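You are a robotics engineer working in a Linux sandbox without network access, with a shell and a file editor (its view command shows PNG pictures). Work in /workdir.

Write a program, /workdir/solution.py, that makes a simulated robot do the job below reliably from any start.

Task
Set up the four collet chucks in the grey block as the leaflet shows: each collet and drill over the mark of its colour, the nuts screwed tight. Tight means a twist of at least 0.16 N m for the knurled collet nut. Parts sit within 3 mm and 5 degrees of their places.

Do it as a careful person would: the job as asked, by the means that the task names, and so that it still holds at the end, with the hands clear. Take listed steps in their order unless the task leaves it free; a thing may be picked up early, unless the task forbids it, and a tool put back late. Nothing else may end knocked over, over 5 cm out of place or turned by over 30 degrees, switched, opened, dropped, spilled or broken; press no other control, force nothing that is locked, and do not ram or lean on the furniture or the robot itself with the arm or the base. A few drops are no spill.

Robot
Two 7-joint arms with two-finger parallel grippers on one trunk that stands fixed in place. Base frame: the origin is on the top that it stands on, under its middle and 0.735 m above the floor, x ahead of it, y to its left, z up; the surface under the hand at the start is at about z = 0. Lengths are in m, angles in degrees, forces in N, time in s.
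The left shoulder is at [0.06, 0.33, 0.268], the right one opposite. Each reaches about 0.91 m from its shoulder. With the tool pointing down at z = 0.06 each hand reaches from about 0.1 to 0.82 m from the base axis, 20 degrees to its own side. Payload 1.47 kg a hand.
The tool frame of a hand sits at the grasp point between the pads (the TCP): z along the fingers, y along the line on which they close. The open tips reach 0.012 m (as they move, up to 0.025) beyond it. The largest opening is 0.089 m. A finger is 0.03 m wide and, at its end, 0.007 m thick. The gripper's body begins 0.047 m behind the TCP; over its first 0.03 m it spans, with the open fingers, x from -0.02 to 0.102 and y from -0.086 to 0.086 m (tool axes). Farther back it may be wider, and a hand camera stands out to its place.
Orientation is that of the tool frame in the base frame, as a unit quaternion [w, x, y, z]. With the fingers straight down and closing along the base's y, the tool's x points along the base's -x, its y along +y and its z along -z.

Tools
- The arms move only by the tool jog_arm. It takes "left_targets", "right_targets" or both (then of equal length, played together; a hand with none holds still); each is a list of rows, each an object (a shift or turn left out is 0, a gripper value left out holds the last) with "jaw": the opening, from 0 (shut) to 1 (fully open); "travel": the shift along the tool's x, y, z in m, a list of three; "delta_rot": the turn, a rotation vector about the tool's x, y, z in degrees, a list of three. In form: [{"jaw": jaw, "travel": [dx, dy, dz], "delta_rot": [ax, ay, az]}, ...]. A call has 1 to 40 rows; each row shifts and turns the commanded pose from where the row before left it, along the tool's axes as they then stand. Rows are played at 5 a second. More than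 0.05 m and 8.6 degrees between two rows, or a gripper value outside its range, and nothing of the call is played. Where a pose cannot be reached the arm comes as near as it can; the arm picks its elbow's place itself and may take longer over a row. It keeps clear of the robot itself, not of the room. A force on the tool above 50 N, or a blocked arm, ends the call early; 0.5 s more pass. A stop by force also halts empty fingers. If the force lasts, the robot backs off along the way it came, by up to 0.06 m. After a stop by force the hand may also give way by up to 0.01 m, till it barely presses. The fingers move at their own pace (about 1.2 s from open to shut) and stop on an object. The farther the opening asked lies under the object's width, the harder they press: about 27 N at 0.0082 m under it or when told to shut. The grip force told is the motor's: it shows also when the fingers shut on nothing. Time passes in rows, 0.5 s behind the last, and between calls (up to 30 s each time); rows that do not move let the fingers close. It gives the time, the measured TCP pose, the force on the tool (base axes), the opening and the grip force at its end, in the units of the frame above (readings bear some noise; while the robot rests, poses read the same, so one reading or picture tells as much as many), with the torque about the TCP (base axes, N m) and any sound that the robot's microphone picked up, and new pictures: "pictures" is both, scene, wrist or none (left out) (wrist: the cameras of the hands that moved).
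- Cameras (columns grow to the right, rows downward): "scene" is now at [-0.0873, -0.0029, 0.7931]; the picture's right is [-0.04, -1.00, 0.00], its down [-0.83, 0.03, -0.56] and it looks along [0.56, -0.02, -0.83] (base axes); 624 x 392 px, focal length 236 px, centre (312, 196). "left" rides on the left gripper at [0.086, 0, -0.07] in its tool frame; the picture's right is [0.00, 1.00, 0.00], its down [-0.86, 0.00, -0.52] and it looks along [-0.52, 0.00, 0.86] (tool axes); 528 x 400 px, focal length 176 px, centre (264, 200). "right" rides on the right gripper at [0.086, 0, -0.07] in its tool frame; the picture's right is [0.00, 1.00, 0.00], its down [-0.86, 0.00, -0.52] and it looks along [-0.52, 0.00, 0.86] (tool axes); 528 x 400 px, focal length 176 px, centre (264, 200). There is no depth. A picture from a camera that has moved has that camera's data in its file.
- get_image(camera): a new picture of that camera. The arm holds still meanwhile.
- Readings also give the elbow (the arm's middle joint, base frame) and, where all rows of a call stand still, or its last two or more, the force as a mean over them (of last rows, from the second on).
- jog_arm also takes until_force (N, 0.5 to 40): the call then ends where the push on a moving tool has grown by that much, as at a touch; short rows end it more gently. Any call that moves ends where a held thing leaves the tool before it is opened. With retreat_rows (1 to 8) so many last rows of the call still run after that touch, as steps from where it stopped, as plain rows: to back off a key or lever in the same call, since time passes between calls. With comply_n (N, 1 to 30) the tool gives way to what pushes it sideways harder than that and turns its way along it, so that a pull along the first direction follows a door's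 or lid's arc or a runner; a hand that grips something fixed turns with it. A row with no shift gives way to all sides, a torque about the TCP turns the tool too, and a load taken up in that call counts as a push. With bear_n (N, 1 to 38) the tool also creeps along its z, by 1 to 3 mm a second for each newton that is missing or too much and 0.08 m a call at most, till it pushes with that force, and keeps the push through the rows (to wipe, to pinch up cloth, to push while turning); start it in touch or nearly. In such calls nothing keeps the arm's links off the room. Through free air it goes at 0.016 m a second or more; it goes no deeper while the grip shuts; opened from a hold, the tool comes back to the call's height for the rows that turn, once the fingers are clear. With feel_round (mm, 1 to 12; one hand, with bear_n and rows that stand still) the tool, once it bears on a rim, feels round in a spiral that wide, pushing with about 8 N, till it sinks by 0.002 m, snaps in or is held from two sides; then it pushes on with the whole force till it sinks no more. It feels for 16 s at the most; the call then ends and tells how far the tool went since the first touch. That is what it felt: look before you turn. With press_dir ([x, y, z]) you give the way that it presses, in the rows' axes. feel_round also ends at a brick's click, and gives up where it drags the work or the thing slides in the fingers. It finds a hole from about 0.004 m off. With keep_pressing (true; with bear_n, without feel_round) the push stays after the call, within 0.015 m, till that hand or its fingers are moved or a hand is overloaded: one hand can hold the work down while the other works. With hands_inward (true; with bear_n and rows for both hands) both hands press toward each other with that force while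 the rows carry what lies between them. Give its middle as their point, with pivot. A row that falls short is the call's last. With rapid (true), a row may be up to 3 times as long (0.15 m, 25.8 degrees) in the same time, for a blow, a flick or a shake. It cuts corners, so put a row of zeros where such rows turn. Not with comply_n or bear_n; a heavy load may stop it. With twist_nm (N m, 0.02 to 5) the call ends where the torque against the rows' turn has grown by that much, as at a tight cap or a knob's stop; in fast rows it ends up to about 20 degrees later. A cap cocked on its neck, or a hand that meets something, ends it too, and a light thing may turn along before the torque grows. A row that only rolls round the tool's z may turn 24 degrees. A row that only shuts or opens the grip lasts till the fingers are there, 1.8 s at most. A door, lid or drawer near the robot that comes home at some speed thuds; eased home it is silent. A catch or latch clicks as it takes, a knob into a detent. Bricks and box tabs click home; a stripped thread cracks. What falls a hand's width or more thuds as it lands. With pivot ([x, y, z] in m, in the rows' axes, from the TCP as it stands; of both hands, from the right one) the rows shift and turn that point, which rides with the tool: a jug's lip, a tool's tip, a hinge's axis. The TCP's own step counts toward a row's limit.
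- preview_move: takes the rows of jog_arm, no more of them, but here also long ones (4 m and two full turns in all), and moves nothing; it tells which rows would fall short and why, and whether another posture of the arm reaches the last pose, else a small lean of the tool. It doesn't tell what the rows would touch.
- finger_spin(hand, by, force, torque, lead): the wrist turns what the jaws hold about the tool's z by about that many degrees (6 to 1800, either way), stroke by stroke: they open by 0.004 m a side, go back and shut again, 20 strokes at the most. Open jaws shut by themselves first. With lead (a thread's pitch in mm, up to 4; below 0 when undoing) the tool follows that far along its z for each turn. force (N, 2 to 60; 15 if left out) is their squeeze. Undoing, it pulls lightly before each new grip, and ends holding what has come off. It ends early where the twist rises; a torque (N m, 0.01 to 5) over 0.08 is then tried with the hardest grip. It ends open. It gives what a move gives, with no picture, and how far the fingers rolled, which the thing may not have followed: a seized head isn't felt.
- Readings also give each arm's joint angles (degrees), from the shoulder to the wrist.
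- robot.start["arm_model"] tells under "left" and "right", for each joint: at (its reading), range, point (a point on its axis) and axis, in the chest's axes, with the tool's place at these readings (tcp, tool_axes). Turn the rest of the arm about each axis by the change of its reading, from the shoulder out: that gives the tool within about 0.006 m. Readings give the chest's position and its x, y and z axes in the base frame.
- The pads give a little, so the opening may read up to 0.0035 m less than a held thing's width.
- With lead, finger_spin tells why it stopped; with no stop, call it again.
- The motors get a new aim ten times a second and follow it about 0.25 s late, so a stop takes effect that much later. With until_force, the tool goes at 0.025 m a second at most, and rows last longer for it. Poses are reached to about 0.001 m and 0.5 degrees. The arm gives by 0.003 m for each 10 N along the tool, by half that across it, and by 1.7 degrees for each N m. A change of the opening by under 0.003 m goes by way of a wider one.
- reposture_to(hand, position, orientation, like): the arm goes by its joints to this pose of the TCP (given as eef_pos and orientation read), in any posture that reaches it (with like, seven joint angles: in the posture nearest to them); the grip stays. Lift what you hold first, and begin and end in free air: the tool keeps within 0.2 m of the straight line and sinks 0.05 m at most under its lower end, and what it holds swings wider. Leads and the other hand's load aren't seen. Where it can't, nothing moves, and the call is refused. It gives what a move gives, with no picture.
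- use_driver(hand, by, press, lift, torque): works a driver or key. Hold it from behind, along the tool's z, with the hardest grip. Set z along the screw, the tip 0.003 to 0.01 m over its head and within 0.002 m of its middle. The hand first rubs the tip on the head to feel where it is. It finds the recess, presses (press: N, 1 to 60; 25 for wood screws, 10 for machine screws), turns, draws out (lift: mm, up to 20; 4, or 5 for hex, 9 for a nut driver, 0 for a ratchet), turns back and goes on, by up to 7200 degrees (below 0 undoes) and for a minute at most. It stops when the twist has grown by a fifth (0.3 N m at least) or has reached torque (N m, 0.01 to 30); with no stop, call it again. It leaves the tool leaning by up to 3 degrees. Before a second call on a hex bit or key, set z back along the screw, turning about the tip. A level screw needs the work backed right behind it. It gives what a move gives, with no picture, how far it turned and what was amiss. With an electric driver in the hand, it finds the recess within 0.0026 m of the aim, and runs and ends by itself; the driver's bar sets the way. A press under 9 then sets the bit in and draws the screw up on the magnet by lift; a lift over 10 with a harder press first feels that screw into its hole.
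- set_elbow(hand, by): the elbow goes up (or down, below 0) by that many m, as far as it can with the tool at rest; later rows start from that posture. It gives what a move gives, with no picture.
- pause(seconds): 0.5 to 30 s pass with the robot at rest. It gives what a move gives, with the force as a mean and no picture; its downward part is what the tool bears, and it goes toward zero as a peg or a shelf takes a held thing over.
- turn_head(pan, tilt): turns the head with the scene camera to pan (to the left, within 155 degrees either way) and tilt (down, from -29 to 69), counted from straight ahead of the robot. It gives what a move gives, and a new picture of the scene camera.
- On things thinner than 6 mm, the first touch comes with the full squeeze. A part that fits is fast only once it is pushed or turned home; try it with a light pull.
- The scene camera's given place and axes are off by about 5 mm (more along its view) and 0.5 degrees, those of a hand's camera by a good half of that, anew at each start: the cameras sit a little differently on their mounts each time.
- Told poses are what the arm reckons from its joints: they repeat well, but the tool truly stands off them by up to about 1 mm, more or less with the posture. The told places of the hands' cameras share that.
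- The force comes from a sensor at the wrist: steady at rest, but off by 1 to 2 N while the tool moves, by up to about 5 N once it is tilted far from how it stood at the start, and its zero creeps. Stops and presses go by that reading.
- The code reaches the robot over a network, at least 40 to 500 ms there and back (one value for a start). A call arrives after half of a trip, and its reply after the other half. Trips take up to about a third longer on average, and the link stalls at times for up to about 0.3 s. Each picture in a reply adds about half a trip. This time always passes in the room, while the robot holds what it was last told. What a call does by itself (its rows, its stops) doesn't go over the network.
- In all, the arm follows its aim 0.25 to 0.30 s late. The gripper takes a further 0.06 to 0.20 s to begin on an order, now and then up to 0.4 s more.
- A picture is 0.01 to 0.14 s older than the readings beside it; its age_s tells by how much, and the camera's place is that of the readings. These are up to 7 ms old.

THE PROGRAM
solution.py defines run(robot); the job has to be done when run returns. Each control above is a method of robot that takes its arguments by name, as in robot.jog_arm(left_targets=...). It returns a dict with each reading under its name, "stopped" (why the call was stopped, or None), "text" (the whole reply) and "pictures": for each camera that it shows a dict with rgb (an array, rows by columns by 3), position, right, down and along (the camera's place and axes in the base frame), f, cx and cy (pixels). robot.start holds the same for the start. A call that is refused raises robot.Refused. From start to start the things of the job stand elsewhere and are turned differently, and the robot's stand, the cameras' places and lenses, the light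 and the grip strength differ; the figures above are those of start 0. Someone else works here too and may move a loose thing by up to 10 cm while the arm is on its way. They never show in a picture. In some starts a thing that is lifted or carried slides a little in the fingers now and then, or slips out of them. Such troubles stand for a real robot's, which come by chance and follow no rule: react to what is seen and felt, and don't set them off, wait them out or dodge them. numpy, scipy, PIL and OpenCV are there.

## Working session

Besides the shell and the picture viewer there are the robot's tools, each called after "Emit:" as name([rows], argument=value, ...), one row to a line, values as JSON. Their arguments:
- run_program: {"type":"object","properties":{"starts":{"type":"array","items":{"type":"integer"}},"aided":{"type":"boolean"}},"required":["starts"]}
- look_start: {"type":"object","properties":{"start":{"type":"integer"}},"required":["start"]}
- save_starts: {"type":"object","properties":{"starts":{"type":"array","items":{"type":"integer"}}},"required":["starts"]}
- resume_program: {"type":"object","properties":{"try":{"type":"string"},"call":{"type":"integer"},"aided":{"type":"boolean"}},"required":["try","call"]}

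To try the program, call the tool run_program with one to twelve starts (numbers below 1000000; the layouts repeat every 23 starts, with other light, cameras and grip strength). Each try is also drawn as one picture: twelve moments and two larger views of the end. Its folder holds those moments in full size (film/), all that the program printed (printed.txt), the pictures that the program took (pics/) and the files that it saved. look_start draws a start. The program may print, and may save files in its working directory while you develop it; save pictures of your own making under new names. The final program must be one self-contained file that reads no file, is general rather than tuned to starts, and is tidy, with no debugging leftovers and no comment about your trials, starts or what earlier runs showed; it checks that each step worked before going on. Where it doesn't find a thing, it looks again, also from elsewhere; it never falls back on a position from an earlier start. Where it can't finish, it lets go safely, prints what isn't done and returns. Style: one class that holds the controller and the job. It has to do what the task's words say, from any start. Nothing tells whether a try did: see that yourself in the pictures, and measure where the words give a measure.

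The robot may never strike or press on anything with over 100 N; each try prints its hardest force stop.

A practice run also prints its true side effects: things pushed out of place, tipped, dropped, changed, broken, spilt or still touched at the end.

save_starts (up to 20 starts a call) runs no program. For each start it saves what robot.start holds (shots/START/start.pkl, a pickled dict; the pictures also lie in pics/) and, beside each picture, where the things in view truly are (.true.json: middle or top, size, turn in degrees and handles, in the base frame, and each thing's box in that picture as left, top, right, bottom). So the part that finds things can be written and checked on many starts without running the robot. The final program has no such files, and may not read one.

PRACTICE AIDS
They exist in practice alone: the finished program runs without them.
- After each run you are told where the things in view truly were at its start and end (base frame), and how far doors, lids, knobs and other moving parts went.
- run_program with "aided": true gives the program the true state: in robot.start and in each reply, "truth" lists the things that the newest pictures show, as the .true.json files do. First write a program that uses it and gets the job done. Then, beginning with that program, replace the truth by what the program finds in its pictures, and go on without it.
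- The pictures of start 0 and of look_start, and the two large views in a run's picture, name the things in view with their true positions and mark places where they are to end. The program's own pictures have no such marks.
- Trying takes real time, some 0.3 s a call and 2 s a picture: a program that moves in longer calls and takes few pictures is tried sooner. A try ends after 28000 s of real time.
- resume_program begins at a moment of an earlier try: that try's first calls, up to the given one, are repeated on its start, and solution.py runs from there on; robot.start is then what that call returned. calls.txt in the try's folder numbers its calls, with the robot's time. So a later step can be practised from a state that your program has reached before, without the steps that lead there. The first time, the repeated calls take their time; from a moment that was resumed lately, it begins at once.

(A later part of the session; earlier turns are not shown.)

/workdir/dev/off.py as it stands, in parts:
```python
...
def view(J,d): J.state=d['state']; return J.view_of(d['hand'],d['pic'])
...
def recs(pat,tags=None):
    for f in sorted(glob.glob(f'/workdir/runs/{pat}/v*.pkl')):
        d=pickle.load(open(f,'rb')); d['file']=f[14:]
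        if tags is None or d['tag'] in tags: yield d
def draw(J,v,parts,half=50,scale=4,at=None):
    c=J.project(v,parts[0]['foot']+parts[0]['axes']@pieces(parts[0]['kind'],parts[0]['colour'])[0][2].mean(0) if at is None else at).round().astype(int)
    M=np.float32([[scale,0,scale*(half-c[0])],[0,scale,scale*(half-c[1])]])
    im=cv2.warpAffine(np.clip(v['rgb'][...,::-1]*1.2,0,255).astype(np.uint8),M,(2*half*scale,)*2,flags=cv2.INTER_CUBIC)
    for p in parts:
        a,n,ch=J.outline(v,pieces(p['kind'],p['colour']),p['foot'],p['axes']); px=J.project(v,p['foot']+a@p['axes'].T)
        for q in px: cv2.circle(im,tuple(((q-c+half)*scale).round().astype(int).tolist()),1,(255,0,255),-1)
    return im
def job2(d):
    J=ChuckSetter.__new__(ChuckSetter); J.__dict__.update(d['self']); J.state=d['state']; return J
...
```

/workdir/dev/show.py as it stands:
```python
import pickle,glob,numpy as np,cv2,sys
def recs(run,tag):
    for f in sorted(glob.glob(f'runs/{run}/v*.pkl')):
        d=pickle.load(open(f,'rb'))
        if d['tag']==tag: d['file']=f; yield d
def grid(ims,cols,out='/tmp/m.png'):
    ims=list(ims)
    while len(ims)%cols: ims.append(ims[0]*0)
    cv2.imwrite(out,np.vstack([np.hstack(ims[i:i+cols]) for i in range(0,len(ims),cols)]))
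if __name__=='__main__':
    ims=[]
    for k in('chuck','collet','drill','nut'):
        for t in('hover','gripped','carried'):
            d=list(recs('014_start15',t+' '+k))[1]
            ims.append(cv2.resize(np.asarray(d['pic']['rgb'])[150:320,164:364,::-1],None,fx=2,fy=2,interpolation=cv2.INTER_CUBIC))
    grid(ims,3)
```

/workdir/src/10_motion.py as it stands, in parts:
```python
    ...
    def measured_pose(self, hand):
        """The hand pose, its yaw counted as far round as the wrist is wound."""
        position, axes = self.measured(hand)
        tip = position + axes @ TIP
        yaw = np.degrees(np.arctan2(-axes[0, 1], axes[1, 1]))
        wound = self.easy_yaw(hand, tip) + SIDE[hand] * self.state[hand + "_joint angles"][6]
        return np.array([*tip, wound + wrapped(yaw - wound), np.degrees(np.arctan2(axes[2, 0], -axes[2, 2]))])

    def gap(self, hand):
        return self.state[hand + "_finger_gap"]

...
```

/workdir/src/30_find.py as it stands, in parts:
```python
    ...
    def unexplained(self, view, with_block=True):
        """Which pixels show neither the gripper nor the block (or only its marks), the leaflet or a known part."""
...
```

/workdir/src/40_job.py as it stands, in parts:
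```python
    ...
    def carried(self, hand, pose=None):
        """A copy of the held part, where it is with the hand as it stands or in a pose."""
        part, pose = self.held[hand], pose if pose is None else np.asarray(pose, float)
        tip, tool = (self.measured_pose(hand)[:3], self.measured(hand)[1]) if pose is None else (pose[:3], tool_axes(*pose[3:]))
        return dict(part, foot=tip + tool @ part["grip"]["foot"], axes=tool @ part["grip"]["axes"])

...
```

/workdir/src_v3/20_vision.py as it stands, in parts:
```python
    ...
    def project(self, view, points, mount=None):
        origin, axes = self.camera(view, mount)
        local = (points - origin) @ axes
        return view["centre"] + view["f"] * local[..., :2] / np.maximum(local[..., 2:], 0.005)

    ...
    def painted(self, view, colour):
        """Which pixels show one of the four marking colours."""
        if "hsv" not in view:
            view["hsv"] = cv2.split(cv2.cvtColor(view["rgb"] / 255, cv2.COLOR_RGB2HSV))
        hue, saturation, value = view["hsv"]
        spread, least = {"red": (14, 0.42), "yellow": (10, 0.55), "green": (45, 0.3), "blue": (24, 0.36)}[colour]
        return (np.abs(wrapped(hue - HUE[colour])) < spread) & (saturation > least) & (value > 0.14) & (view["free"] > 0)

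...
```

```bash
cd /workdir && grep -vE "blobs|spot|sight (nut|drill|collet)" runs/023_start20/log.txt | sed -n '4,50p' | cut -c1-210; echo; grep -vE "blobs|spot|sight (nut|drill|collet)" runs/023_start9/log.txt | sed -n '4,75p' | cut -c1-190
```

```text
  64   74.7 == bring chuck blue v023
  69   91.3 sight chuck None [0.0, -0.1, 0.0] 0.82 159.0 1.0 err [1.2, 0.1, -0.2] tilt 0 yaw 35.0
  71   93.8 sight chuck None [-0.2, 0.2, -0.1] 0.85 221.0 1.0 err [0.9, 0.3, -0.3] tilt 0 yaw 35.0
  76   98.2 DROP chuck None [417.66, -238.56, 105.3] []
  76   98.2 TROUBLE <run_path>.Trouble: stopped: the held thing left the tool; the commanded pose is now the measured one ['set_all', 'bring', 'bring', 'pick', 'pick', 'pick', 'move']
  78  103.2 == recovered v025
  89  114.3 sight chuck None [0.0, -0.2, -0.1] 0.87 189.0 1.0 err [0.8, -0.2, -0.3] tilt 0 yaw 140.0
  89  114.3 sight chuck None [-0.0, -0.0, -0.0] 0.8 128.0 1.0 err [1.0, -0.6, -0.4] tilt 0 yaw 90.0
  89  114.3 sight chuck None [-0.1, -0.2, -0.1] 0.85 133.33 1.0 err [1.0, -0.4, -0.3] tilt 0 yaw 170.0
  89  114.3 stock 2.91 {} []
  89  114.3 == bring chuck blue v029
  94  122.3 sight chuck None [0.1, -0.1, 0.0] 0.82 160.0 1.0 err [1.0, -0.7, -0.2] tilt 0 yaw 33.0
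  96  124.9 sight chuck None [-0.3, -0.2, -0.2] 0.87 225.0 1.0 err [0.7, -0.8, -0.3] tilt 0 yaw 33.0
  98  127.9 picked chuck right [418.0, -240.0, 65.0, 160.0, 0.0] slant 0.02 31.3 [15.7, -10.9, -1.7, 146.3, -0.2, 44.4, 34.2]
 102  132.1 DROP chuck None [415.85, -117.75, 129.5] [([0.493, -0.173, 0.02], 90)]
 102  132.1 TROUBLE <run_path>.Trouble: stopped: the held thing left the tool; the commanded pose is now the measured one ['set_all', 'bring', 'bring', 'set_in', 'insert', 'travel', 'move']
 104  137.7 == recovered v031
 115  148.1 sight chuck None [-0.3, -0.0, -0.1] 0.84 173.33 1.0 err [0.5, -0.3, -0.4] tilt 0 yaw 140.0
 115  148.1 sight chuck None [-0.4, 0.1, -0.1] 0.85 143.67 1.0 err [0.7, -0.5, -0.4] tilt 0 yaw 90.0
 115  148.1 sight chuck None [-0.4, 0.1, -0.2] 0.87 140.33 1.0 err [0.6, -0.3, -0.5] tilt 0 yaw 170.0
 115  148.1 stock 32.19 {('chuck', None): 1} []
 123  185.6 sight chuck None [0.1, -0.1, 0.0] 0.86 142.0 1.0 err [0.5, -0.3, -0.4] tilt 0 yaw 140.0
 123  185.6 sight chuck None [0.1, -0.0, -0.1] 0.85 125.0 1.0 err [0.8, -0.5, -0.5] tilt 0 yaw 90.0
 123  185.6 sight chuck None [-0.0, -0.1, -0.2] 0.88 141.33 1.0 err [0.6, -0.5, -0.7] tilt 0 yaw 170.0
 123  185.6 stock 23.95 {} [('chuck', None, [455.0, -193.0, 19.0], [0.89, 0.45, 0.01])]
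 123  185.6 == bring chuck blue v039
 128  217.6 sight chuck None [-0.7, 0.2, -0.3] 0.83 187.0 1.0 err [-0.0, -0.8, -1.1] tilt 90 yaw 117.0
 131  221.2 sight chuck None [0.0, -0.0, 0.8] 0.8 271.0 1.0 err [-0.0, -0.8, -0.5] tilt 90 yaw 117.0
 133  224.4 picked chuck right [473.0, -184.0, 12.0, 206.0, -6.0] slant 83.47 20.0 [26.8, 12.1, -7.2, 128.1, 1.1, 46.1, -7.5]
 133  224.4 put down [550.0, -170.0, 13.0, 118.0, -7.0]
 147  247.4 sight chuck None [0.0, 0.2, -0.0] 0.88 139.67 1.0 err [0.8, -0.3, -0.5] tilt 0 yaw 90.0
 147  247.4 sight chuck None [1.1, 0.0, -0.7] 0.7 112.0 1.0 err [1.4, -0.6, -0.9] tilt 90 yaw 28.0
 147  247.4 stock 0.58 {} [('chuck', None, [542.0, -153.0, 19.0], [0.47, -0.89, 0.01])]
 147  247.4 == bring chuck blue v045
 152  256.4 sight chuck None [-0.8, 0.5, -0.7] 0.87 188.0 1.0 err [0.6, -0.0, -1.3] tilt 90 yaw 28.0
 155  259.9 sight chuck None [0.1, -0.1, 0.7] 0.82 225.0 1.0 err [0.7, -0.2, -0.6] tilt 90 yaw 28.0
 157  263.2 picked chuck right [552.0, -172.0, 11.0, 118.0, 0.0] slant 89.17 19.7 [18.0, 20.7, -0.2, 117.0, 0.0, 42.4, 80.1]
 157  263.2 put down [550.0, -170.0, 12.0, 118.0, -1.0]
 161  271.9 == bring chuck green v047
 163  273.1 sight chuck None [1.5, 0.7, -1.0] 0.87 191.0 1.0 err [0.4, 0.2, -1.0] tilt 90 yaw 28.0
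 166  276.7 sight chuck None [-0.1, -0.1, 0.5] 0.82 221.0 1.0 err [0.3, 0.1, -0.5] tilt 90 yaw 28.0
 168  279.8 picked chuck right [551.0, -170.0, 12.0, 118.0, 0.0] slant 89.18 20.0 [18.5, 20.7, -0.4, 116.9, 0.3, 42.6, 80.2]
 168  279.8 put down [550.0, -170.0, 11.0, 118.0, -1.0]
 181  298.8 sight chuck None [0.0, -0.1, -0.1] 0.87 137.67 1.0 err [0.8, -0.5, -0.7] tilt 0 yaw 90.0
 181  298.8 sight chuck None [1.0, -0.2, -0.7] 0.72 113.67 1.0 err [0.7, -0.2, -1.2] tilt 90 yaw 28.0
 181  298.8 stock 0.42 {} [('chuck', None, [541.0, -150.0, 19.0], [0.47, -0.88, 0.0])]
 181  298.8 == bring chuck green v053

  56   84.2 calibrated right [410.18, -59.92] 0.05 [-1.51, -1.62, 4.1] [0.11, -0.17, -0.06] 1.0 1693
  67   97.0 stock 11.28 {} []
  67   97.0 == bring chuck blue v023
  72  115.3 sight chuck None [0.0, 0.6, -0.0] 0.92 182.0 1.0 err [0.1, 0.0, -0.2] tilt 0 yaw 141.0
  75  119.2 sight chuck None [0.0, -0.2, -0.0] 0.88 231.0 1.0 err [0.1, -0.1, -0.2] tilt 0 yaw 141.0
  77  122.7 picked chuck right [408.0, -298.0, 65.0, 220.0, 0.0] slant -0.24 30.8 [13.6, -14.6, -8.5, 149.6, -3.2, 45.1, -32.1]
  81  125.4 DROP chuck None [407.92, -298.58, 130.5] []
  81  125.4 TROUBLE <run_path>.Trouble: stopped: the held thing left the tool; the commanded pose is now the measured one ['set_all', 'bring', 'bring', 'set_in', 'insert', 'travel', 'move']
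  83  130.6 == recovered v025
  93  140.5 sight chuck None [0.1, 0.2, -0.1] 0.84 147.0 1.0 err [0.8, 0.6, -0.5] tilt 0 yaw -169.0
  93  140.5 sight chuck None [-0.0, 0.1, -0.2] 0.84 107.67 1.0 err [0.0, -0.2, -0.3] tilt 0 yaw -139.0
  93  140.5 sight chuck None [0.1, 0.2, -0.1] 0.84 104.67 1.0 err [0.4, 0.1, -0.2] tilt 0 yaw 86.0
  93  140.5 stock 3.72 {} []
  93  140.5 == bring chuck blue v029
  98  151.1 sight chuck None [0.2, 0.3, -0.0] 0.9 179.0 1.0 err [0.9, -0.1, -0.1] tilt 0 yaw 146.0
 100  154.0 sight chuck None [-0.1, -0.1, -0.1] 0.83 219.0 1.0 err [0.8, -0.2, -0.3] tilt 0 yaw 146.0
 102  157.7 picked chuck right [408.0, -298.0, 65.0, 220.0, 0.0] slant 0.01 30.8 [5.5, -14.6, -0.4, 149.8, -0.3, 44.8, -34.6]
 106  161.7 DROP chuck None [407.72, -181.7, 130.5] [([0.315, -0.244, 0.025], 90)]
 106  161.7 TROUBLE <run_path>.Trouble: stopped: the held thing left the tool; the commanded pose is now the measured one ['set_all', 'bring', 'bring', 'set_in', 'insert', 'travel', 'move']
 108  168.0 == recovered v031
 118  179.3 stock 27.07 {} [('chuck', None, [356.0, -256.0, 23.0], [-0.96, 0.27, 0.01])]
 118  179.3 == bring chuck blue v035
 123  214.7 sight chuck None [-0.5, 0.7, 0.5] 0.84 149.0 1.0 err [-0.6, 0.3, -1.4] tilt 90 yaw 75.0
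 126  219.7 sight chuck None [0.5, -0.3, 1.1] 0.91 195.0 1.0 err [-0.2, 0.0, -0.7] tilt 90 yaw 75.0
 129  224.3 picked chuck right [334.0, -249.0, 15.0, 165.0, 0.0] slant -90.31 19.6 [15.9, -20.4, 0.7, 165.0, 0.1, 35.2, 31.7]
 129  224.3 put down [580.0, -390.0, 15.0, 93.0, -0.0]
 143  251.1 sight chuck None [0.1, -0.6, -0.0] 0.87 115.67 1.0 err [-0.1, 0.0, -0.5] tilt 0 yaw -170.0
 143  251.1 sight chuck None [-0.0, -0.5, -0.1] 0.81 83.33 1.0 err [-0.0, 0.4, -0.4] tilt 0 yaw -140.0
 143  251.1 sight chuck None [0.3, 0.1, -0.7] 0.85 143.0 1.0 err [0.4, 0.2, -1.2] tilt 90 yaw 3.0
 143  251.1 stock 0.49 {} [('chuck', None, [582.0, -413.0, 24.0], [-0.06, 1.0, 0.01])]
 143  251.1 == bring chuck blue v041
 149  263.0 sight chuck None [0.3, -1.2, -0.8] 0.82 137.0 1.0 err [0.4, -1.1, -1.7] tilt 90 yaw 3.0
 152  267.3 sight chuck None [-0.3, 0.4, 0.3] 0.83 195.0 1.0 err [0.5, -0.7, -1.0] tilt 90 yaw 3.0
 155  272.1 picked chuck right [578.0, -345.0, 24.0, 93.0, 51.0] slant -37.93 30.8 [20.2, 32.3, -1.6, 107.0, -51.9, 69.6, 137.6]
 158  279.9 held chuck -0.28 -25.26 1.08 0.72
 161  289.3 held chuck 0.25 2.2 0.74 0.55
 161  289.3 lowered chuck blue [0.0, 0.0] 0.0 10.99 [0.9, 0.8, -3.2]
 165  293.6 held chuck -0.59 2.35 1.77 0.58
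 165  293.6 lowered chuck blue [0.0, 0.0] 2.5 10.55 [1.1, 0.2, -3.7]
 169  298.6 held chuck 0.93 2.51 -0.24 0.72
 169  298.6 lowered chuck blue [0.0, 0.0] -2.5 9.81 [0.8, 0.1, -3.1]
 173  303.8 held chuck 0.11 2.34 3.99 0.62
 173  303.8 lowered chuck blue [0.0, 0.0] 5 11.38 [1.2, 0.3, -3.4]
 177  309.3 held chuck 0.37 4.33 -1.51 0.61
 177  309.3 lowered chuck blue [0.0, 0.0] -5 9.83 [0.5, -0.1, -3.5]
 181  315.1 held chuck -5.63 -3.27 0.85 0.34
 181  315.1 lowered chuck blue [0.0, 0.0] 8 10.97 [1.3, 0.0, -3.7]
 181  315.1 TROUBLE <run_path>.Trouble: it did not go into its seat ['set_all', 'bring', 'bring', 'set_in', 'insert']
 181  315.1 put down [580.0, -240.0, 67.0, 190.0, -26.0]
 188  331.4 == recovered v050
 188  331.4 == bring chuck green v050
 192  336.8 sight chuck None [0.4, 0.9, -0.0] 0.87 182.0 1.0 err [0.6, 0.3, -0.5] tilt 0 yaw 175.0
 195  340.8 sight chuck None [-0.1, -0.2, -0.0] 0.88 251.0 1.0 err [0.5, 0.2, -0.5] tilt 0 yaw 175.0
 197  344.2 picked chuck right [579.0, -240.0, 59.0, 230.0, 0.0] slant -0.17 31.5 [5.3, 17.6, 5.0, 112.5, -2.1, 50.2, -38.4]
 201  349.4 DROP chuck None [437.4, -58.7, 128.8] [([0.505, -0.121, 0.025], 90)]
 201  349.4 TROUBLE <run_path>.Trouble: stopped: the held thing left the tool; the commanded pose is now the measured one ['set_all', 'bring', 'bring', 'set_in', 'insert', 'travel', 'move']
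 203  354.8 == recovered v052
 218  377.3 stock 18.96 {} [('chuck', None, [462.0, -113.0, 26.0], [0.98, -0.18, -0.01])]
 218  377.3 == bring chuck green v056
 226  407.8 sight chuck None [-0.1, 0.0, -0.0] 0.86 171.0 1.0 err [0.4, 0.1, -0.2] tilt 0 yaw 85.0
 228  410.9 sight chuck None [0.2, -0.2, -0.2] 0.86 228.0 1.0 err [0.6, -0.1, -0.4] tilt 0 yaw 85.0
 230  414.6 picked chuck right [339.0, -339.0, 65.0, 190.0, 0.0] slant 0.04 30.4 [-1.5, -30.5, -0.5, 162.4, -0.2, 48.1, -12.0]
 234  421.0 held chuck 0.47 -0.09 -0.3 0.91
 236  427.8 lowered chuck green [0.0, 0.0] 0.0 5.49 [0.1, -1.4, 2.4]
 238  431.0 == bring chuck yellow v059
 242  436.0 sight chuck None [0.2, -0.2, 0.0] 0.83 163.0 1.0 err [0.1, -0.1, -0.5] tilt 0 yaw -170.0
 244  439.0 sight chuck None [0.1, -0.0, -0.1] 0.8 211.0 1.0 err [0.1, -0.1, -0.5] tilt 0 yaw -170.0
 246  442.6 picked chuck right [451.0, -371.0, 65.0, 150.0, 0.0] slant -0.04 30.4 [-5.9, -6.1, -0.1, 141.4, 0.1, 44.7, 23.9]
 249  447.7 held chuck -0.16 0.06 3.91 0.91
 251  454.9 lowered chuck yellow [0.0, 0.0] 0.0 5.85 [0.7, 1.1, -2.7]
 253  457.6 == bring chuck red v062
 257  462.7 sight chuck None [-0.0, -0.2, -0.0] 0.79 157.0 1.0 err [-0.0, 0.2, -0.4] tilt 0 yaw -140.0
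```

```bash
cd /workdir && grep -vE "blobs|spot|sight (nut|drill|collet)" runs/023_start9/log.txt | sed -n '76,112p' | cut -c1-190; echo;  grep -vE "blobs|sight (nut|drill|collet)" runs/023_start19/log.txt | sed -n '14,60p' | cut -c1-190
```

```text
 259  465.7 sight chuck None [0.2, 0.3, -0.1] 0.81 213.0 1.0 err [0.2, 0.5, -0.5] tilt 0 yaw -140.0
 261  469.4 picked chuck right [382.0, -412.0, 65.0, 170.0, 0.0] slant 0.2 31.2 [-13.5, -18.3, -0.8, 153.2, -0.2, 44.9, -4.1]
 264  473.6 held chuck -1.36 -0.52 -3.12 0.92
 267  480.7 held chuck -0.59 1.09 0.03 0.94
 267  480.7 lowered chuck red [0.0, 0.0] 0.0 9.55 [0.3, -0.1, -4.3]
 270  485.4 lowered chuck red [0.0, 0.0] 2.5 6.15 [-3.5, -0.9, 3.9]
 287  508.6 sight chuck None [-0.3, 0.2, 0.2] 0.62 85.0 1.0 err [-0.6, 0.1, 0.3] tilt 90 yaw 80.0
 287  508.6 stock 0.82 {} [('chuck', None, [462.0, -113.0, 26.0], [0.98, -0.18, -0.01])]
 287  508.6 == bring chuck blue v070
 300  535.8 picked nut right [536.0, -172.0, 9.0, 110.0, -27.0] slant -27.02 40.9 [5.7, 23.6, 1.9, 114.8, 32.8, 53.0, 54.8]
 300  535.8 put down [520.0, -240.0, 10.0, 191.0, -27.0]
 315  560.6 sight chuck None [-0.2, -2.5, -0.4] 0.62 91.67 1.0 err [-0.6, -0.8, -0.1] tilt 90 yaw 80.0
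 315  560.6 stock 0.37 {} [('chuck', None, [462.0, -116.0, 26.0], [0.99, -0.14, -0.01])]
 315  560.6 == bring chuck blue v076
 320  570.2 sight chuck None [1.4, 0.6, -0.5] 0.67 148.0 1.0 err [0.7, -0.6, -0.1] tilt 90 yaw 80.0
 323  574.3 sight chuck None [-0.1, -0.0, -0.4] 0.67 160.0 1.0 err [0.6, -0.7, -0.5] tilt 90 yaw 80.0
 325  577.8 picked chuck right [534.0, -126.0, 24.0, 171.0, -30.0] slant 60.34 30.8 [16.3, 42.5, 0.8, 79.3, 12.0, 85.8, 22.1]
 325  577.8 put down [580.0, -120.0, 20.0, 282.0, -30.0]
 340  599.9 sight chuck None [3.6, -4.4, -1.1] 0.36 59.67 1.0 err [2.7, -6.7, 12.2] tilt 69 yaw -112.0
 340  599.9 stock 22.05 {} [('chuck', None, [594.0, -185.0, 8.0], [-0.18, 0.92, 0.36])]
 340  599.9 == bring chuck blue v082
 346  632.5 sight chuck None [0.0, -0.5, -0.7] 0.89 148.0 1.0 err [0.6, -0.3, -0.9] tilt 69 yaw -112.0
 349  636.6 sight chuck None [0.1, 0.1, -0.7] 0.81 189.0 1.0 err [0.6, -0.4, -1.1] tilt 69 yaw -112.0
 351  640.1 picked chuck right [582.0, -123.0, 32.0, 101.0, 33.0] slant -35.17 30.8 [45.0, 36.9, -13.9, 92.2, -24.2, 66.6, 124.1]
 353  644.7 held chuck 2.31 -0.83 -0.22 0.38
 356  649.9 held chuck 2.72 -1.17 -0.23 0.38
 356  649.9 lowered chuck blue [0.0, 0.0] 0.0 36.08 [0.0, 0.5, -4.6]
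 360  656.4 held chuck -2.5 -23.91 -0.26 0.41
 360  656.4 lowered chuck blue [0.0, 0.0] 0.0 15.48 [0.0, 0.5, -2.2]
 363  663.2 lowered chuck blue [0.0, 0.0] 2.5 6.05 [-1.3, -1.4, 4.8]
 365  666.7 == bring collet red v087
 378  688.5 picked collet left [567.0, 155.0, 18.0, 170.0, 0.0] slant 0.12 24.9 [17.3, 22.9, 1.9, 112.2, -1.0, 44.7, 9.8]
 381  694.1 held collet 0.12 0.06 0.0 0.81
 383  699.0 lowered collet red [0.0, 0.0] 0.0 74.56 [-0.5, -0.2, 1.0]
 386  702.1 in_seat collet red [0.0, 0.1, -0.4] 0.97 60.0 0.85 err [-0.4, -0.0, -0.7] tilt 0 yaw 74.0
 386  702.1 == bring collet yellow v091
 397  720.5 picked collet left [432.0, 324.0, 18.0, 170.0, 0.0] slant 0.22 25.6 [1.3, -3.6, -0.5, 148.3, 0.0, 35.2, -9.0]

  64   83.3 == bring chuck blue v023
  69  102.7 sight chuck None [-0.0, 0.3, 0.0] 0.91 178.0 1.0 err [-0.4, -0.2, -0.0] tilt 0 yaw 114.0
  71  105.4 sight chuck None [-0.1, 0.1, -0.1] 0.86 221.0 1.0 err [-0.5, -0.1, -0.1] tilt 0 yaw 114.0
  73  108.9 picked chuck right [518.0, -186.0, 65.0, 200.0, 0.0] slant 0.09 31.6 [16.9, 9.0, 0.7, 123.3, -0.5, 47.7, -2.0]
  77  112.7 DROP chuck None [474.35, -50.9, 130.0] [([0.488, -0.091, 0.038], 41)]
  77  112.7 TROUBLE <run_path>.Trouble: stopped: the held thing left the tool; the commanded pose is now the measured one ['set_all', 'bring', 'bring', 'set_in', 'insert', 'travel', 'move']
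  79  117.9 == recovered v025
  89  129.2 sight chuck None [-0.7, 0.6, -0.2] 0.85 105.33 1.0 err [-0.7, 0.6, -0.2] tilt 0 yaw 59.0
  89  129.2 spot chuck None [(0.29, 40), (0.28, 40), (0.24, 40), (0.24, 39)]
  89  129.2 spot nut None [(0.37, 13), (0.35, 19), (0.29, 20)]
  89  129.2 spot chuck None [(0.73, 117), (0.73, 117), (0.38, 40), (0.37, 38), (0.31, 21), (0.3, 39)]
  89  129.2 spot nut None []
  89  129.2 stock 25.62 {('nut', None): 1} [('chuck', None, [485.0, -119.0, 4.0], [0.07, 0.64, 0.76])]
  89  129.2 == bring chuck blue v029
  95  163.0 sight chuck None [-0.0, 0.8, 0.0] 0.86 154.0 1.0 err [0.4, 0.7, -1.0] tilt 41 yaw 151.0
  98  166.6 sight chuck None [-0.1, 0.2, -0.2] 0.91 210.0 1.0 err [0.3, 0.9, -1.1] tilt 41 yaw 151.0
 100  169.8 picked chuck right [490.0, -74.0, 56.0, 83.0, 3.0] slant -37.3 31.9 [31.6, 14.9, 0.0, 116.6, -2.8, 50.5, 130.3]
 100  169.8 TROUBLE <run_path>.Trouble: there is no room to set it in ['set_all', 'bring', 'bring', 'set_in', 'insert', 'seating_yaw']
 100  169.8 put down [520.0, -80.0, 68.0, 128.0, -37.0]
 105  180.9 == recovered v031
 115  190.6 sight chuck None [-0.0, -0.2, -0.1] 0.85 105.0 1.0 err [-0.7, 0.4, -0.3] tilt 0 yaw 59.0
 115  190.6 sight chuck None [1.3, -2.1, 0.1] 0.85 142.33 1.0 err [-0.2, -0.7, -0.7] tilt 0 yaw -169.0
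 115  190.6 spot nut None [(0.74, 29), (0.39, 13), (0.36, 20)]
 115  190.6 stock 0.96 {} []
 115  190.6 == bring chuck blue v035
 120  197.7 sight chuck None [-0.1, 0.2, 0.1] 0.89 179.0 1.0 err [-0.3, -0.5, -0.6] tilt 0 yaw -169.0
 122  200.5 sight chuck None [-0.1, 0.2, 0.2] 0.87 240.0 1.0 err [-0.4, -0.3, -0.4] tilt 0 yaw -169.0
 124  203.9 picked chuck right [521.0, -82.0, 59.0, 150.0, 0.0] slant -0.17 31.3 [27.5, 17.1, 0.8, 113.2, -0.3, 49.7, 58.5]
 127  208.8 held chuck 0.42 -0.27 -0.32 0.89
 129  215.3 lowered chuck blue [0.0, 0.0] 0.0 5.64 [-2.3, -2.2, 2.2]
 131  218.1 == bring chuck green v038
 135  222.5 sight chuck None [0.4, -0.1, 0.0] 0.86 169.0 1.0 err [-0.3, 0.3, -0.3] tilt 0 yaw 59.0
 138  226.9 sight chuck None [-0.1, -0.1, -0.0] 0.91 236.0 1.0 err [-0.3, 0.3, -0.3] tilt 0 yaw 59.0
 140  230.3 picked chuck right [438.0, -192.0, 65.0, 170.0, 0.0] slant -0.05 31.3 [25.0, -4.5, -5.0, 139.6, -0.3, 44.8, 30.2]
 144  235.9 DROP chuck None [419.45, -20.4, 129.5] [([0.277, -0.149, 0.024], 69)]
 144  235.9 TROUBLE <run_path>.Trouble: stopped: the held thing left the tool; the commanded pose is now the measured one ['set_all', 'bring', 'bring', 'set_in', 'insert', 'travel', 'move']
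 146  240.8 == recovered v040
 156  250.0 spot chuck None [(0.35, 49), (0.34, 48), (0.28, 40), (0.28, 39), (0.23, 37), (0.22, 49)]
 156  250.0 spot chuck None [(0.43, 42), (0.38, 38), (0.35, 28), (0.3, 25), (0.3, 24), (0.27, 28)]
 156  250.0 stock 23.4 {('chuck', None): 1} []
 169  291.6 spot chuck None [(0.32, 46), (0.27, 40), (0.23, 37), (0.22, 34), (0.22, 34), (0.19, 32)]
 169  291.6 spot chuck None [(0.3, 26), (0.29, 24), (0.28, 29), (0.24, 25)]
 169  291.6 stock 19.53 {('chuck', None): 1} []
 187  338.8 sight chuck None [-0.4, 0.1, 0.1] 0.86 177.33 1.0 err [-0.8, -0.6, -0.0] tilt 0 yaw -166.0
 187  338.8 sight chuck None [-0.5, 0.0, -0.1] 0.9 161.33 1.0 err [-1.0, 0.2, -0.1] tilt 0 yaw 164.0
 187  338.8 spot chuck None [(0.31, 45), (0.27, 40), (0.22, 40), (0.19, 33), (0.15, 26), (0.14, 24)]
 187  338.8 spot chuck None [(0.3, 26), (0.29, 25), (0.27, 26), (0.25, 27), (0.23, 25)]
```

```bash
cd /workdir && grep -vE "blobs|spot|sight (nut|collet)" runs/023_start22/log.txt | grep -A16 "bring drill green" | head -30 | cut -c1-190; grep -E "DROP" runs/023_start22/log.txt runs/023_start18/log.txt | cut -c1-200;  grep -vE "blobs|spot|sight (nut|collet)" runs/023_start18/log.txt | grep -A26 "DROP drill green" | cut -c1-190
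```

```text
 384  560.3 == bring drill green v092
 388  566.0 sight drill green [0.1, -0.0, -0.0] 0.69 40.0 0.62 err [0.5, 0.1, -0.1] tilt 0 yaw 114.0
 390  569.5 sight drill green [0.1, 0.3, -0.0] 0.75 82.0 0.79 err [0.5, 0.5, -0.1] tilt 0 yaw 114.0
 392  573.5 picked drill left [343.0, 308.0, 60.0, 170.0, 0.0] slant -0.14 9.5 [4.5, -28.4, 0.0, 161.8, 0.0, 46.7, -5.5]
 395  578.5 held drill 0.75 0.01 0.0 0.38
 397  584.3 lowered drill green [0.0, 0.0] 0.0 67.13 [-0.9, -0.1, 2.0]
 400  586.6 in_seat drill green [-0.0, -0.1, -0.6] 0.29 22.0 0.13 err [53.8, 54.4, 115.4] tilt 90 yaw -1.0
 403  590.2 in_seat drill green [-0.0, 0.0, 8.3] 0.39 24.0 0.18 err [53.9, 54.6, 124.3] tilt 90 yaw -1.0
 405  593.0 in_seat drill green [-0.0, 0.0, 1.5] 0.32 17.0 0.2 err [53.8, 54.4, 117.5] tilt 90 yaw -1.0
 405  593.0 TROUBLE <run_path>.Trouble: it does not sit in its seat ['set_all', 'bring', 'bring', 'set_in', 'check_seat']
 405  593.0 == recovered v098
 423  620.0 stock 9.82 {} [('drill', 'green', [353.0, 74.0, 5.0], [-0.01, -1.0, -0.0])]
 423  620.0 == bring drill green v102
 423  620.0 TROUBLE <run_path>.Trouble: there is no room to take it ['set_all', 'bring', 'bring']
 424  631.9 == recovered v102
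 424  631.9 == bring drill blue v102
 428  637.2 sight drill blue [-0.3, -0.3, -0.0] 0.73 56.0 0.54 err [0.7, -0.6, -0.1] tilt 0 yaw 114.0
 430  641.1 sight drill blue [0.2, 0.0, 0.0] 0.87 100.0 0.68 err [0.9, -0.5, -0.1] tilt 0 yaw 114.0
 432  644.3 picked drill left [313.0, 378.0, 60.0, 170.0, -15.0] slant -14.98 12.1 [-6.3, -19.9, -0.6, 153.5, -5.1, 60.9, -13.7]
 435  649.4 held drill -0.1 -0.19 0.0 0.77
 437  655.4 lowered drill blue [0.0, 0.0] 0.0 70.06 [1.2, -0.5, 0.8]
 458  682.9 sight drill green [0.1, -0.3, 0.0] 0.77 43.67 0.36 err [-3.5, -0.1, -0.8] tilt 90 yaw -1.0
 458  682.9 stock 0.49 {} [('drill', 'green', [353.0, 74.0, 5.0], [-0.02, -1.0, -0.01])]
 458  682.9 == bring drill green v109
 458  682.9 TROUBLE <run_path>.Trouble: there is no room to take it ['set_all', 'bring', 'bring']
 458  682.9 == recovered v109
 477  714.2 sight drill green [0.2, -0.2, 0.2] 0.79 44.67 0.35 err [-3.4, -0.2, -0.6] tilt 90 yaw -1.0
 477  714.2 stock 0.51 {} [('drill', 'green', [354.0, 74.0, 5.0], [-0.02, -1.0, -0.01])]
 477  714.2 == bring drill green v113
 477  714.2 TROUBLE <run_path>.Trouble: there is no room to take it ['set_all', 'bring', 'bring']
runs/023_start22/log.txt: 144  221.3 DROP collet red [529.1, 212.45, 128.0] [([0.553, 0.263, 0.018], 0)]
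runs/023_start22/log.txt: 186  274.7 DROP collet red [510.5, 326.5, 127.9] [([0.52, 0.326, 0.012], 82)]
runs/023_start22/log.txt: 285  426.9 DROP drill red [328.21, 342.55, 179.5] [([0.328, 0.342, 0.05], 0)]
runs/023_start22/log.txt: 329  486.3 DROP drill yellow [297.73, 413.92, 185.03] [([0.297, 0.413, 0.053], 0)]
runs/023_start22/log.txt: 355  516.7 DROP drill yellow [297.83, 412.59, 163.92] [([0.297, 0.412, 0.053], 0)]
runs/023_start18/log.txt: 158  240.7 DROP collet yellow [488.6, 416.5, 128.2] [([0.499, 0.41, 0.012], 82)]
runs/023_start18/log.txt: 344  523.3 DROP drill green [336.7, 256.36, 178.7] [([0.325, 0.204, 0.005], 90)]
runs/023_start18/log.txt: 440  685.9 DROP drill blue [401.15, 175.15, 178.9] [([0.486, 0.801, 0.006], 90)]
 344  523.3 DROP drill green [336.7, 256.36, 178.7] [([0.325, 0.204, 0.005], 90)]
 344  523.3 TROUBLE <run_path>.Trouble: stopped: the held thing left the tool; the commanded pose is now the measured one ['set_all', 'bring', 'bring', 'set_in', 'insert', 'travel', 'move']
 346  527.6 == recovered v083
 356  536.6 sight drill blue [0.2, 0.2, -0.0] 0.79 43.67 0.45 err [-0.2, 0.2, -0.2] tilt 0 yaw 95.0
 356  536.6 stock 8.45 {} [('drill', 'green', [325.0, 254.0, 6.0], [-0.0, -1.0, -0.02])]
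 356  536.6 == bring drill green v087
 361  555.4 sight drill green [-0.7, -85.3, -1.5] 0.73 60.0 0.62 err [-0.1, 16.0, -0.1] tilt 90 yaw 178.0
 366  559.8 sight drill green [1.7, 86.1, 1.4] 0.85 93.0 0.76 err [-0.4, 0.1, -0.5] tilt 90 yaw 178.0
 369  562.6 sight drill green [-0.3, -0.0, 0.1] 0.8 67.0 0.63 err [-0.4, 0.1, -0.8] tilt 90 yaw 178.0
 371  565.0 sight drill green [-2.6, -85.0, -2.1] 0.65 40.0 0.0 err [0.3, 17.0, -0.3] tilt 90 yaw 178.0
 371  565.0 TROUBLE <run_path>.Trouble: it is no longer where it was seen ['set_all', 'bring', 'bring', 'pick', 'pick', 'pick', 'come_round']
 372  567.9 == recovered v091
 382  577.0 sight drill blue [-0.3, -0.1, -0.1] 0.79 51.0 0.5 err [-0.5, 0.1, -0.2] tilt 0 yaw 95.0
 382  577.0 stock 9.28 {} [('drill', 'green', [328.0, 255.0, 4.0], [-0.06, -1.0, 0.0])]
 382  577.0 == bring drill green v095
 388  597.7 sight drill green [-2.0, 0.1, -0.2] 0.62 83.0 0.49 err [-0.3, -0.1, -0.7] tilt 90 yaw 178.0
 391  600.8 sight drill green [-0.6, 0.2, -0.5] 0.61 84.0 0.16 err [-0.5, 0.1, -1.2] tilt 90 yaw 178.0
 393  603.9 picked drill left [325.0, 209.0, 5.0, 88.0, 18.0] slant 108.09 9.6 [36.9, -20.2, -24.2, 168.3, 20.7, 28.1, -96.3]
 393  603.9 put down [430.0, 310.0, 6.0, 257.0, 18.0]
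 409  632.1 sight drill blue [0.0, -0.0, -0.0] 0.78 42.67 0.44 err [-0.4, 0.1, -0.2] tilt 0 yaw 95.0
 409  632.1 sight drill green [-1.4, 1.7, -0.2] 0.67 62.33 0.69 err [-2.1, 1.0, -1.8] tilt 90 yaw -13.0
 409  632.1 stock 0.36 {} [('drill', 'green', [418.0, 266.0, 3.0], [0.23, 0.97, -0.0])]
 409  632.1 == bring drill green v101
 415  644.3 sight drill green [2.4, -0.5, -0.3] 0.71 100.0 0.82 err [0.2, 0.6, -2.1] tilt 90 yaw -13.0
 418  647.5 sight drill green [-0.2, -0.1, -0.1] 0.72 100.0 0.86 err [-0.1, 0.5, -2.2] tilt 90 yaw -13.0
 420  650.6 picked drill left [431.0, 311.0, 13.0, 77.0, 54.0] slant -36.16 9.6 [-5.5, 24.9, -18.9, 123.6, 47.7, 81.0, -158.1]
 423  658.4 held drill -1.13 1.91 0.0 0.69
```

```bash
cd /workdir && cat > /tmp/c.py <<'E'
exec(open('dev/off.py').read())
ims=[]
for run,calls in (('023_start17',(102,105,164)),('023_start9',(158,353,356,360)),('023_start22',(390,395))):
    for d in recs(run):
        if d['call'] in calls:
            J=job2(d); v=view(J,d); print(run,d['call'],d['tag'],J.gap(d['hand']),d['state'][d['hand']+'_finger_force'],[(t['name'],t['centre'],t['tilt'],t['yaw']) for t in d['truth'] if t['centre'][2]>0.05 and ('chuck' in t['name'] or 'ten millimetre drill' in t['name'])])
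            p=[J.carried(d['hand'])] if J.held[d['hand']] else []
            ims.append(draw(J,v,p,half=100,scale=2,at=J.measured_pose(d['hand'])[:3]))
grid(ims,3)
E
python3 /tmp/c.py; sed -n '390,400p' runs/023_start22/calls.txt | cut -c1-200
```

```text
023_start17 102 insert 0.0307 27.6 [('collet chuck', [0.391, 0.16, 0.119], 39, 106.0), ('ten millimetre drill', [0.331, 0.243, 0.056], 0, 68.0)]
023_start17 105 insert 0.0307 27.5 [('collet chuck', [0.387, 0.162, 0.069], 57, 97.0), ('ten millimetre drill', [0.331, 0.243, 0.056], 0, 68.0)]
023_start17 164 insert 0.0307 27.4 [('collet chuck', [0.398, 0.164, 0.116], 34, -91.0), ('ten millimetre drill', [0.331, 0.243, 0.056], 0, 68.0)]
023_start9 158 insert 0.0308 27.6 [('collet chuck', [0.403, 0.065, 0.116], 26, 98.0), ('ten millimetre drill', [0.353, 0.157, 0.056], 0, 84.0)]
023_start9 353 insert 0.0308 27.4 [('collet chuck', [0.406, 0.067, 0.116], 33, -92.0), ('ten millimetre drill', [0.353, 0.157, 0.056], 0, 84.0)]
023_start9 356 insert 0.0308 28.4 [('collet chuck', [0.406, 0.069, 0.085], 38, -93.0), ('ten millimetre drill', [0.353, 0.157, 0.056], 0, 84.0)]
023_start9 360 insert 0.0308 27.9 [('collet chuck', [0.403, 0.076, 0.069], 60, -102.0), ('ten millimetre drill', [0.353, 0.157, 0.056], 0, 84.0)]
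023_start22 390 come_round 0.0236 0.1 [('ten millimetre drill', [0.343, 0.308, 0.056], 0, 114.0)]
023_start22 395 insert 0.0104 27.7 [('ten millimetre drill', [0.406, 0.087, 0.137], 13, 135.0)]
390 569.7 s get_image
391 572.1 s jog_arm
392 573.5 s jog_arm
393 577.2 s jog_arm
394 578.5 s reposture_to
395 578.6 s get_image
396 579.6 s jog_arm
397 584.3 s jog_arm
398 585.6 s jog_arm
399 586.6 s jog_arm
400 586.8 s get_image
```

View /tmp/m.png

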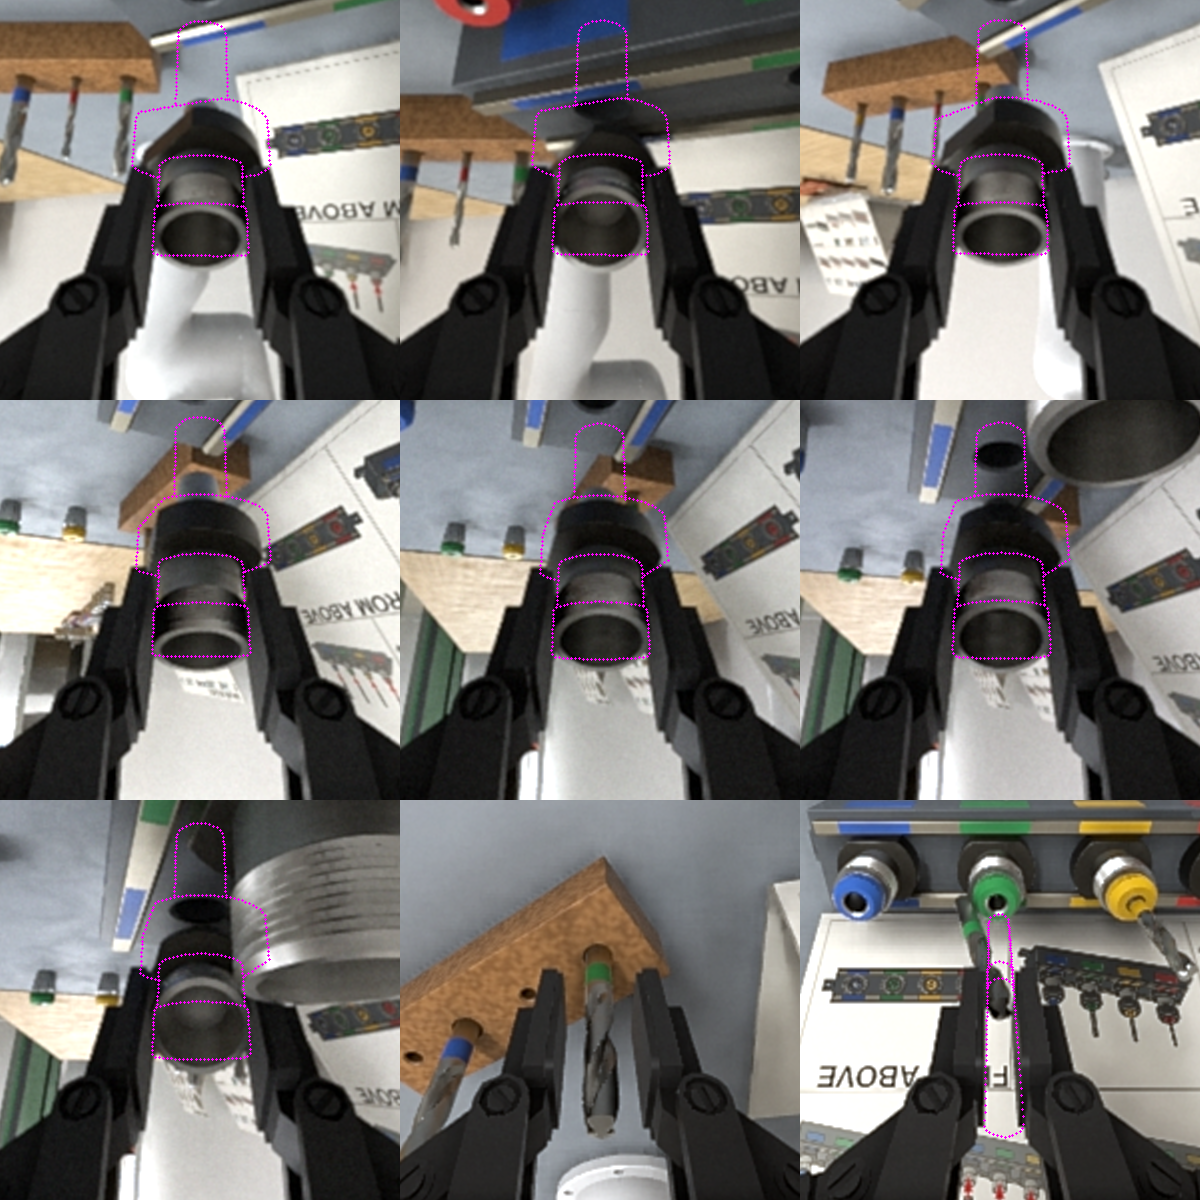

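```bash
cd /workdir && cat > /tmp/c.py <<'E'
exec(open('dev/off.py').read())
ims=[]
R=[d for d in recs('023_start15',['look_down']) if 164<d['call']<=192]
for d in R:
    J=job2(d); v=view(J,d); at=np.array([0.447,0.145,0.015])
    ims.append(draw(J,v,[],half=25,scale=5,at=at)); c=J.project(v,at).astype(int); m=J.painted(v,'yellow')[c[1]-20:c[1]+20,c[0]-20:c[0]+20]; print(m.sum(),(m*J.unexplained(v)[c[1]-20:c[1]+20,c[0]-20:c[0]+20]).sum())
R=[d for d in recs('023_start19',['look_down']) if 146<d['call']<=187]
for d in R[:6]:
    J=job2(d); v=view(J,d); ims.append(cv2.resize(draw(J,v,[],half=80,scale=2,at=np.array([0.277,-0.149,0.024])),(250,250)))
grid(ims,6)
E
python3 /tmp/c.py; cat runs/02[023]*/log.txt | awk '$3=="held"{print $4,$8}' | sort -k1,1 -k2,2n | awk '{a[$1]=a[$1]" "$2; n[$1]++} END{for(k in a) print k,n[k],substr(a[k],1,300)}'
```

```text
0 0.0
0 0.0
0 0.0
0 0.0
0 0.0
0 0.0
0 0.0
0 0.0
0 0.0
1 1.0
7 7.0
5 5.0
drill 90  0.38 0.57 0.57 0.66 0.66 0.67 0.69 0.69 0.69 0.69 0.69 0.7 0.71 0.71 0.71 0.71 0.71 0.72 0.72 0.72 0.72 0.73 0.73 0.73 0.73 0.73 0.73 0.74 0.74 0.74 0.74 0.74 0.74 0.75 0.75 0.75 0.75 0.75 0.75 0.75 0.76 0.76 0.76 0.76 0.76 0.76 0.77 0.77 0.77 0.77 0.77 0.77 0.77 0.77 0.77 0.77 0.77 0.77 0.78 0.78 
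nut 87  0.71 0.71 0.74 0.75 0.8 0.81 0.81 0.83 0.84 0.85 0.85 0.86 0.86 0.86 0.86 0.87 0.87 0.87 0.88 0.88 0.88 0.88 0.88 0.89 0.89 0.89 0.9 0.91 0.91 0.91 0.91 0.91 0.91 0.91 0.91 0.92 0.92 0.92 0.93 0.93 0.93 0.93 0.94 0.94 0.94 0.95 0.95 0.95 0.96 0.96 0.96 0.96 0.96 0.96 0.96 0.96 0.97 0.97 0.97 0.97 0
collet 111  0.48 0.51 0.52 0.55 0.57 0.57 0.58 0.58 0.59 0.61 0.62 0.63 0.64 0.66 0.67 0.68 0.69 0.71 0.71 0.72 0.72 0.73 0.73 0.73 0.74 0.75 0.76 0.77 0.78 0.8 0.81 0.81 0.81 0.81 0.82 0.82 0.82 0.82 0.82 0.83 0.83 0.83 0.83 0.83 0.84 0.84 0.84 0.84 0.84 0.84 0.85 0.85 0.85 0.85 0.85 0.86 0.86 0.86 0.86 0.86 
chuck 167  0.19 0.2 0.2 0.21 0.21 0.22 0.23 0.25 0.26 0.28 0.28 0.28 0.29 0.29 0.3 0.31 0.31 0.32 0.33 0.33 0.34 0.34 0.35 0.35 0.35 0.36 0.37 0.38 0.38 0.39 0.39 0.39 0.41 0.43 0.45 0.46 0.47 0.48 0.53 0.53 0.54 0.55 0.56 0.57 0.57 0.58 0.58 0.61 0.62 0.62 0.63 0.66 0.7 0.72 0.72 0.72 0.72 0.76 0.76 0.76 0.7
```

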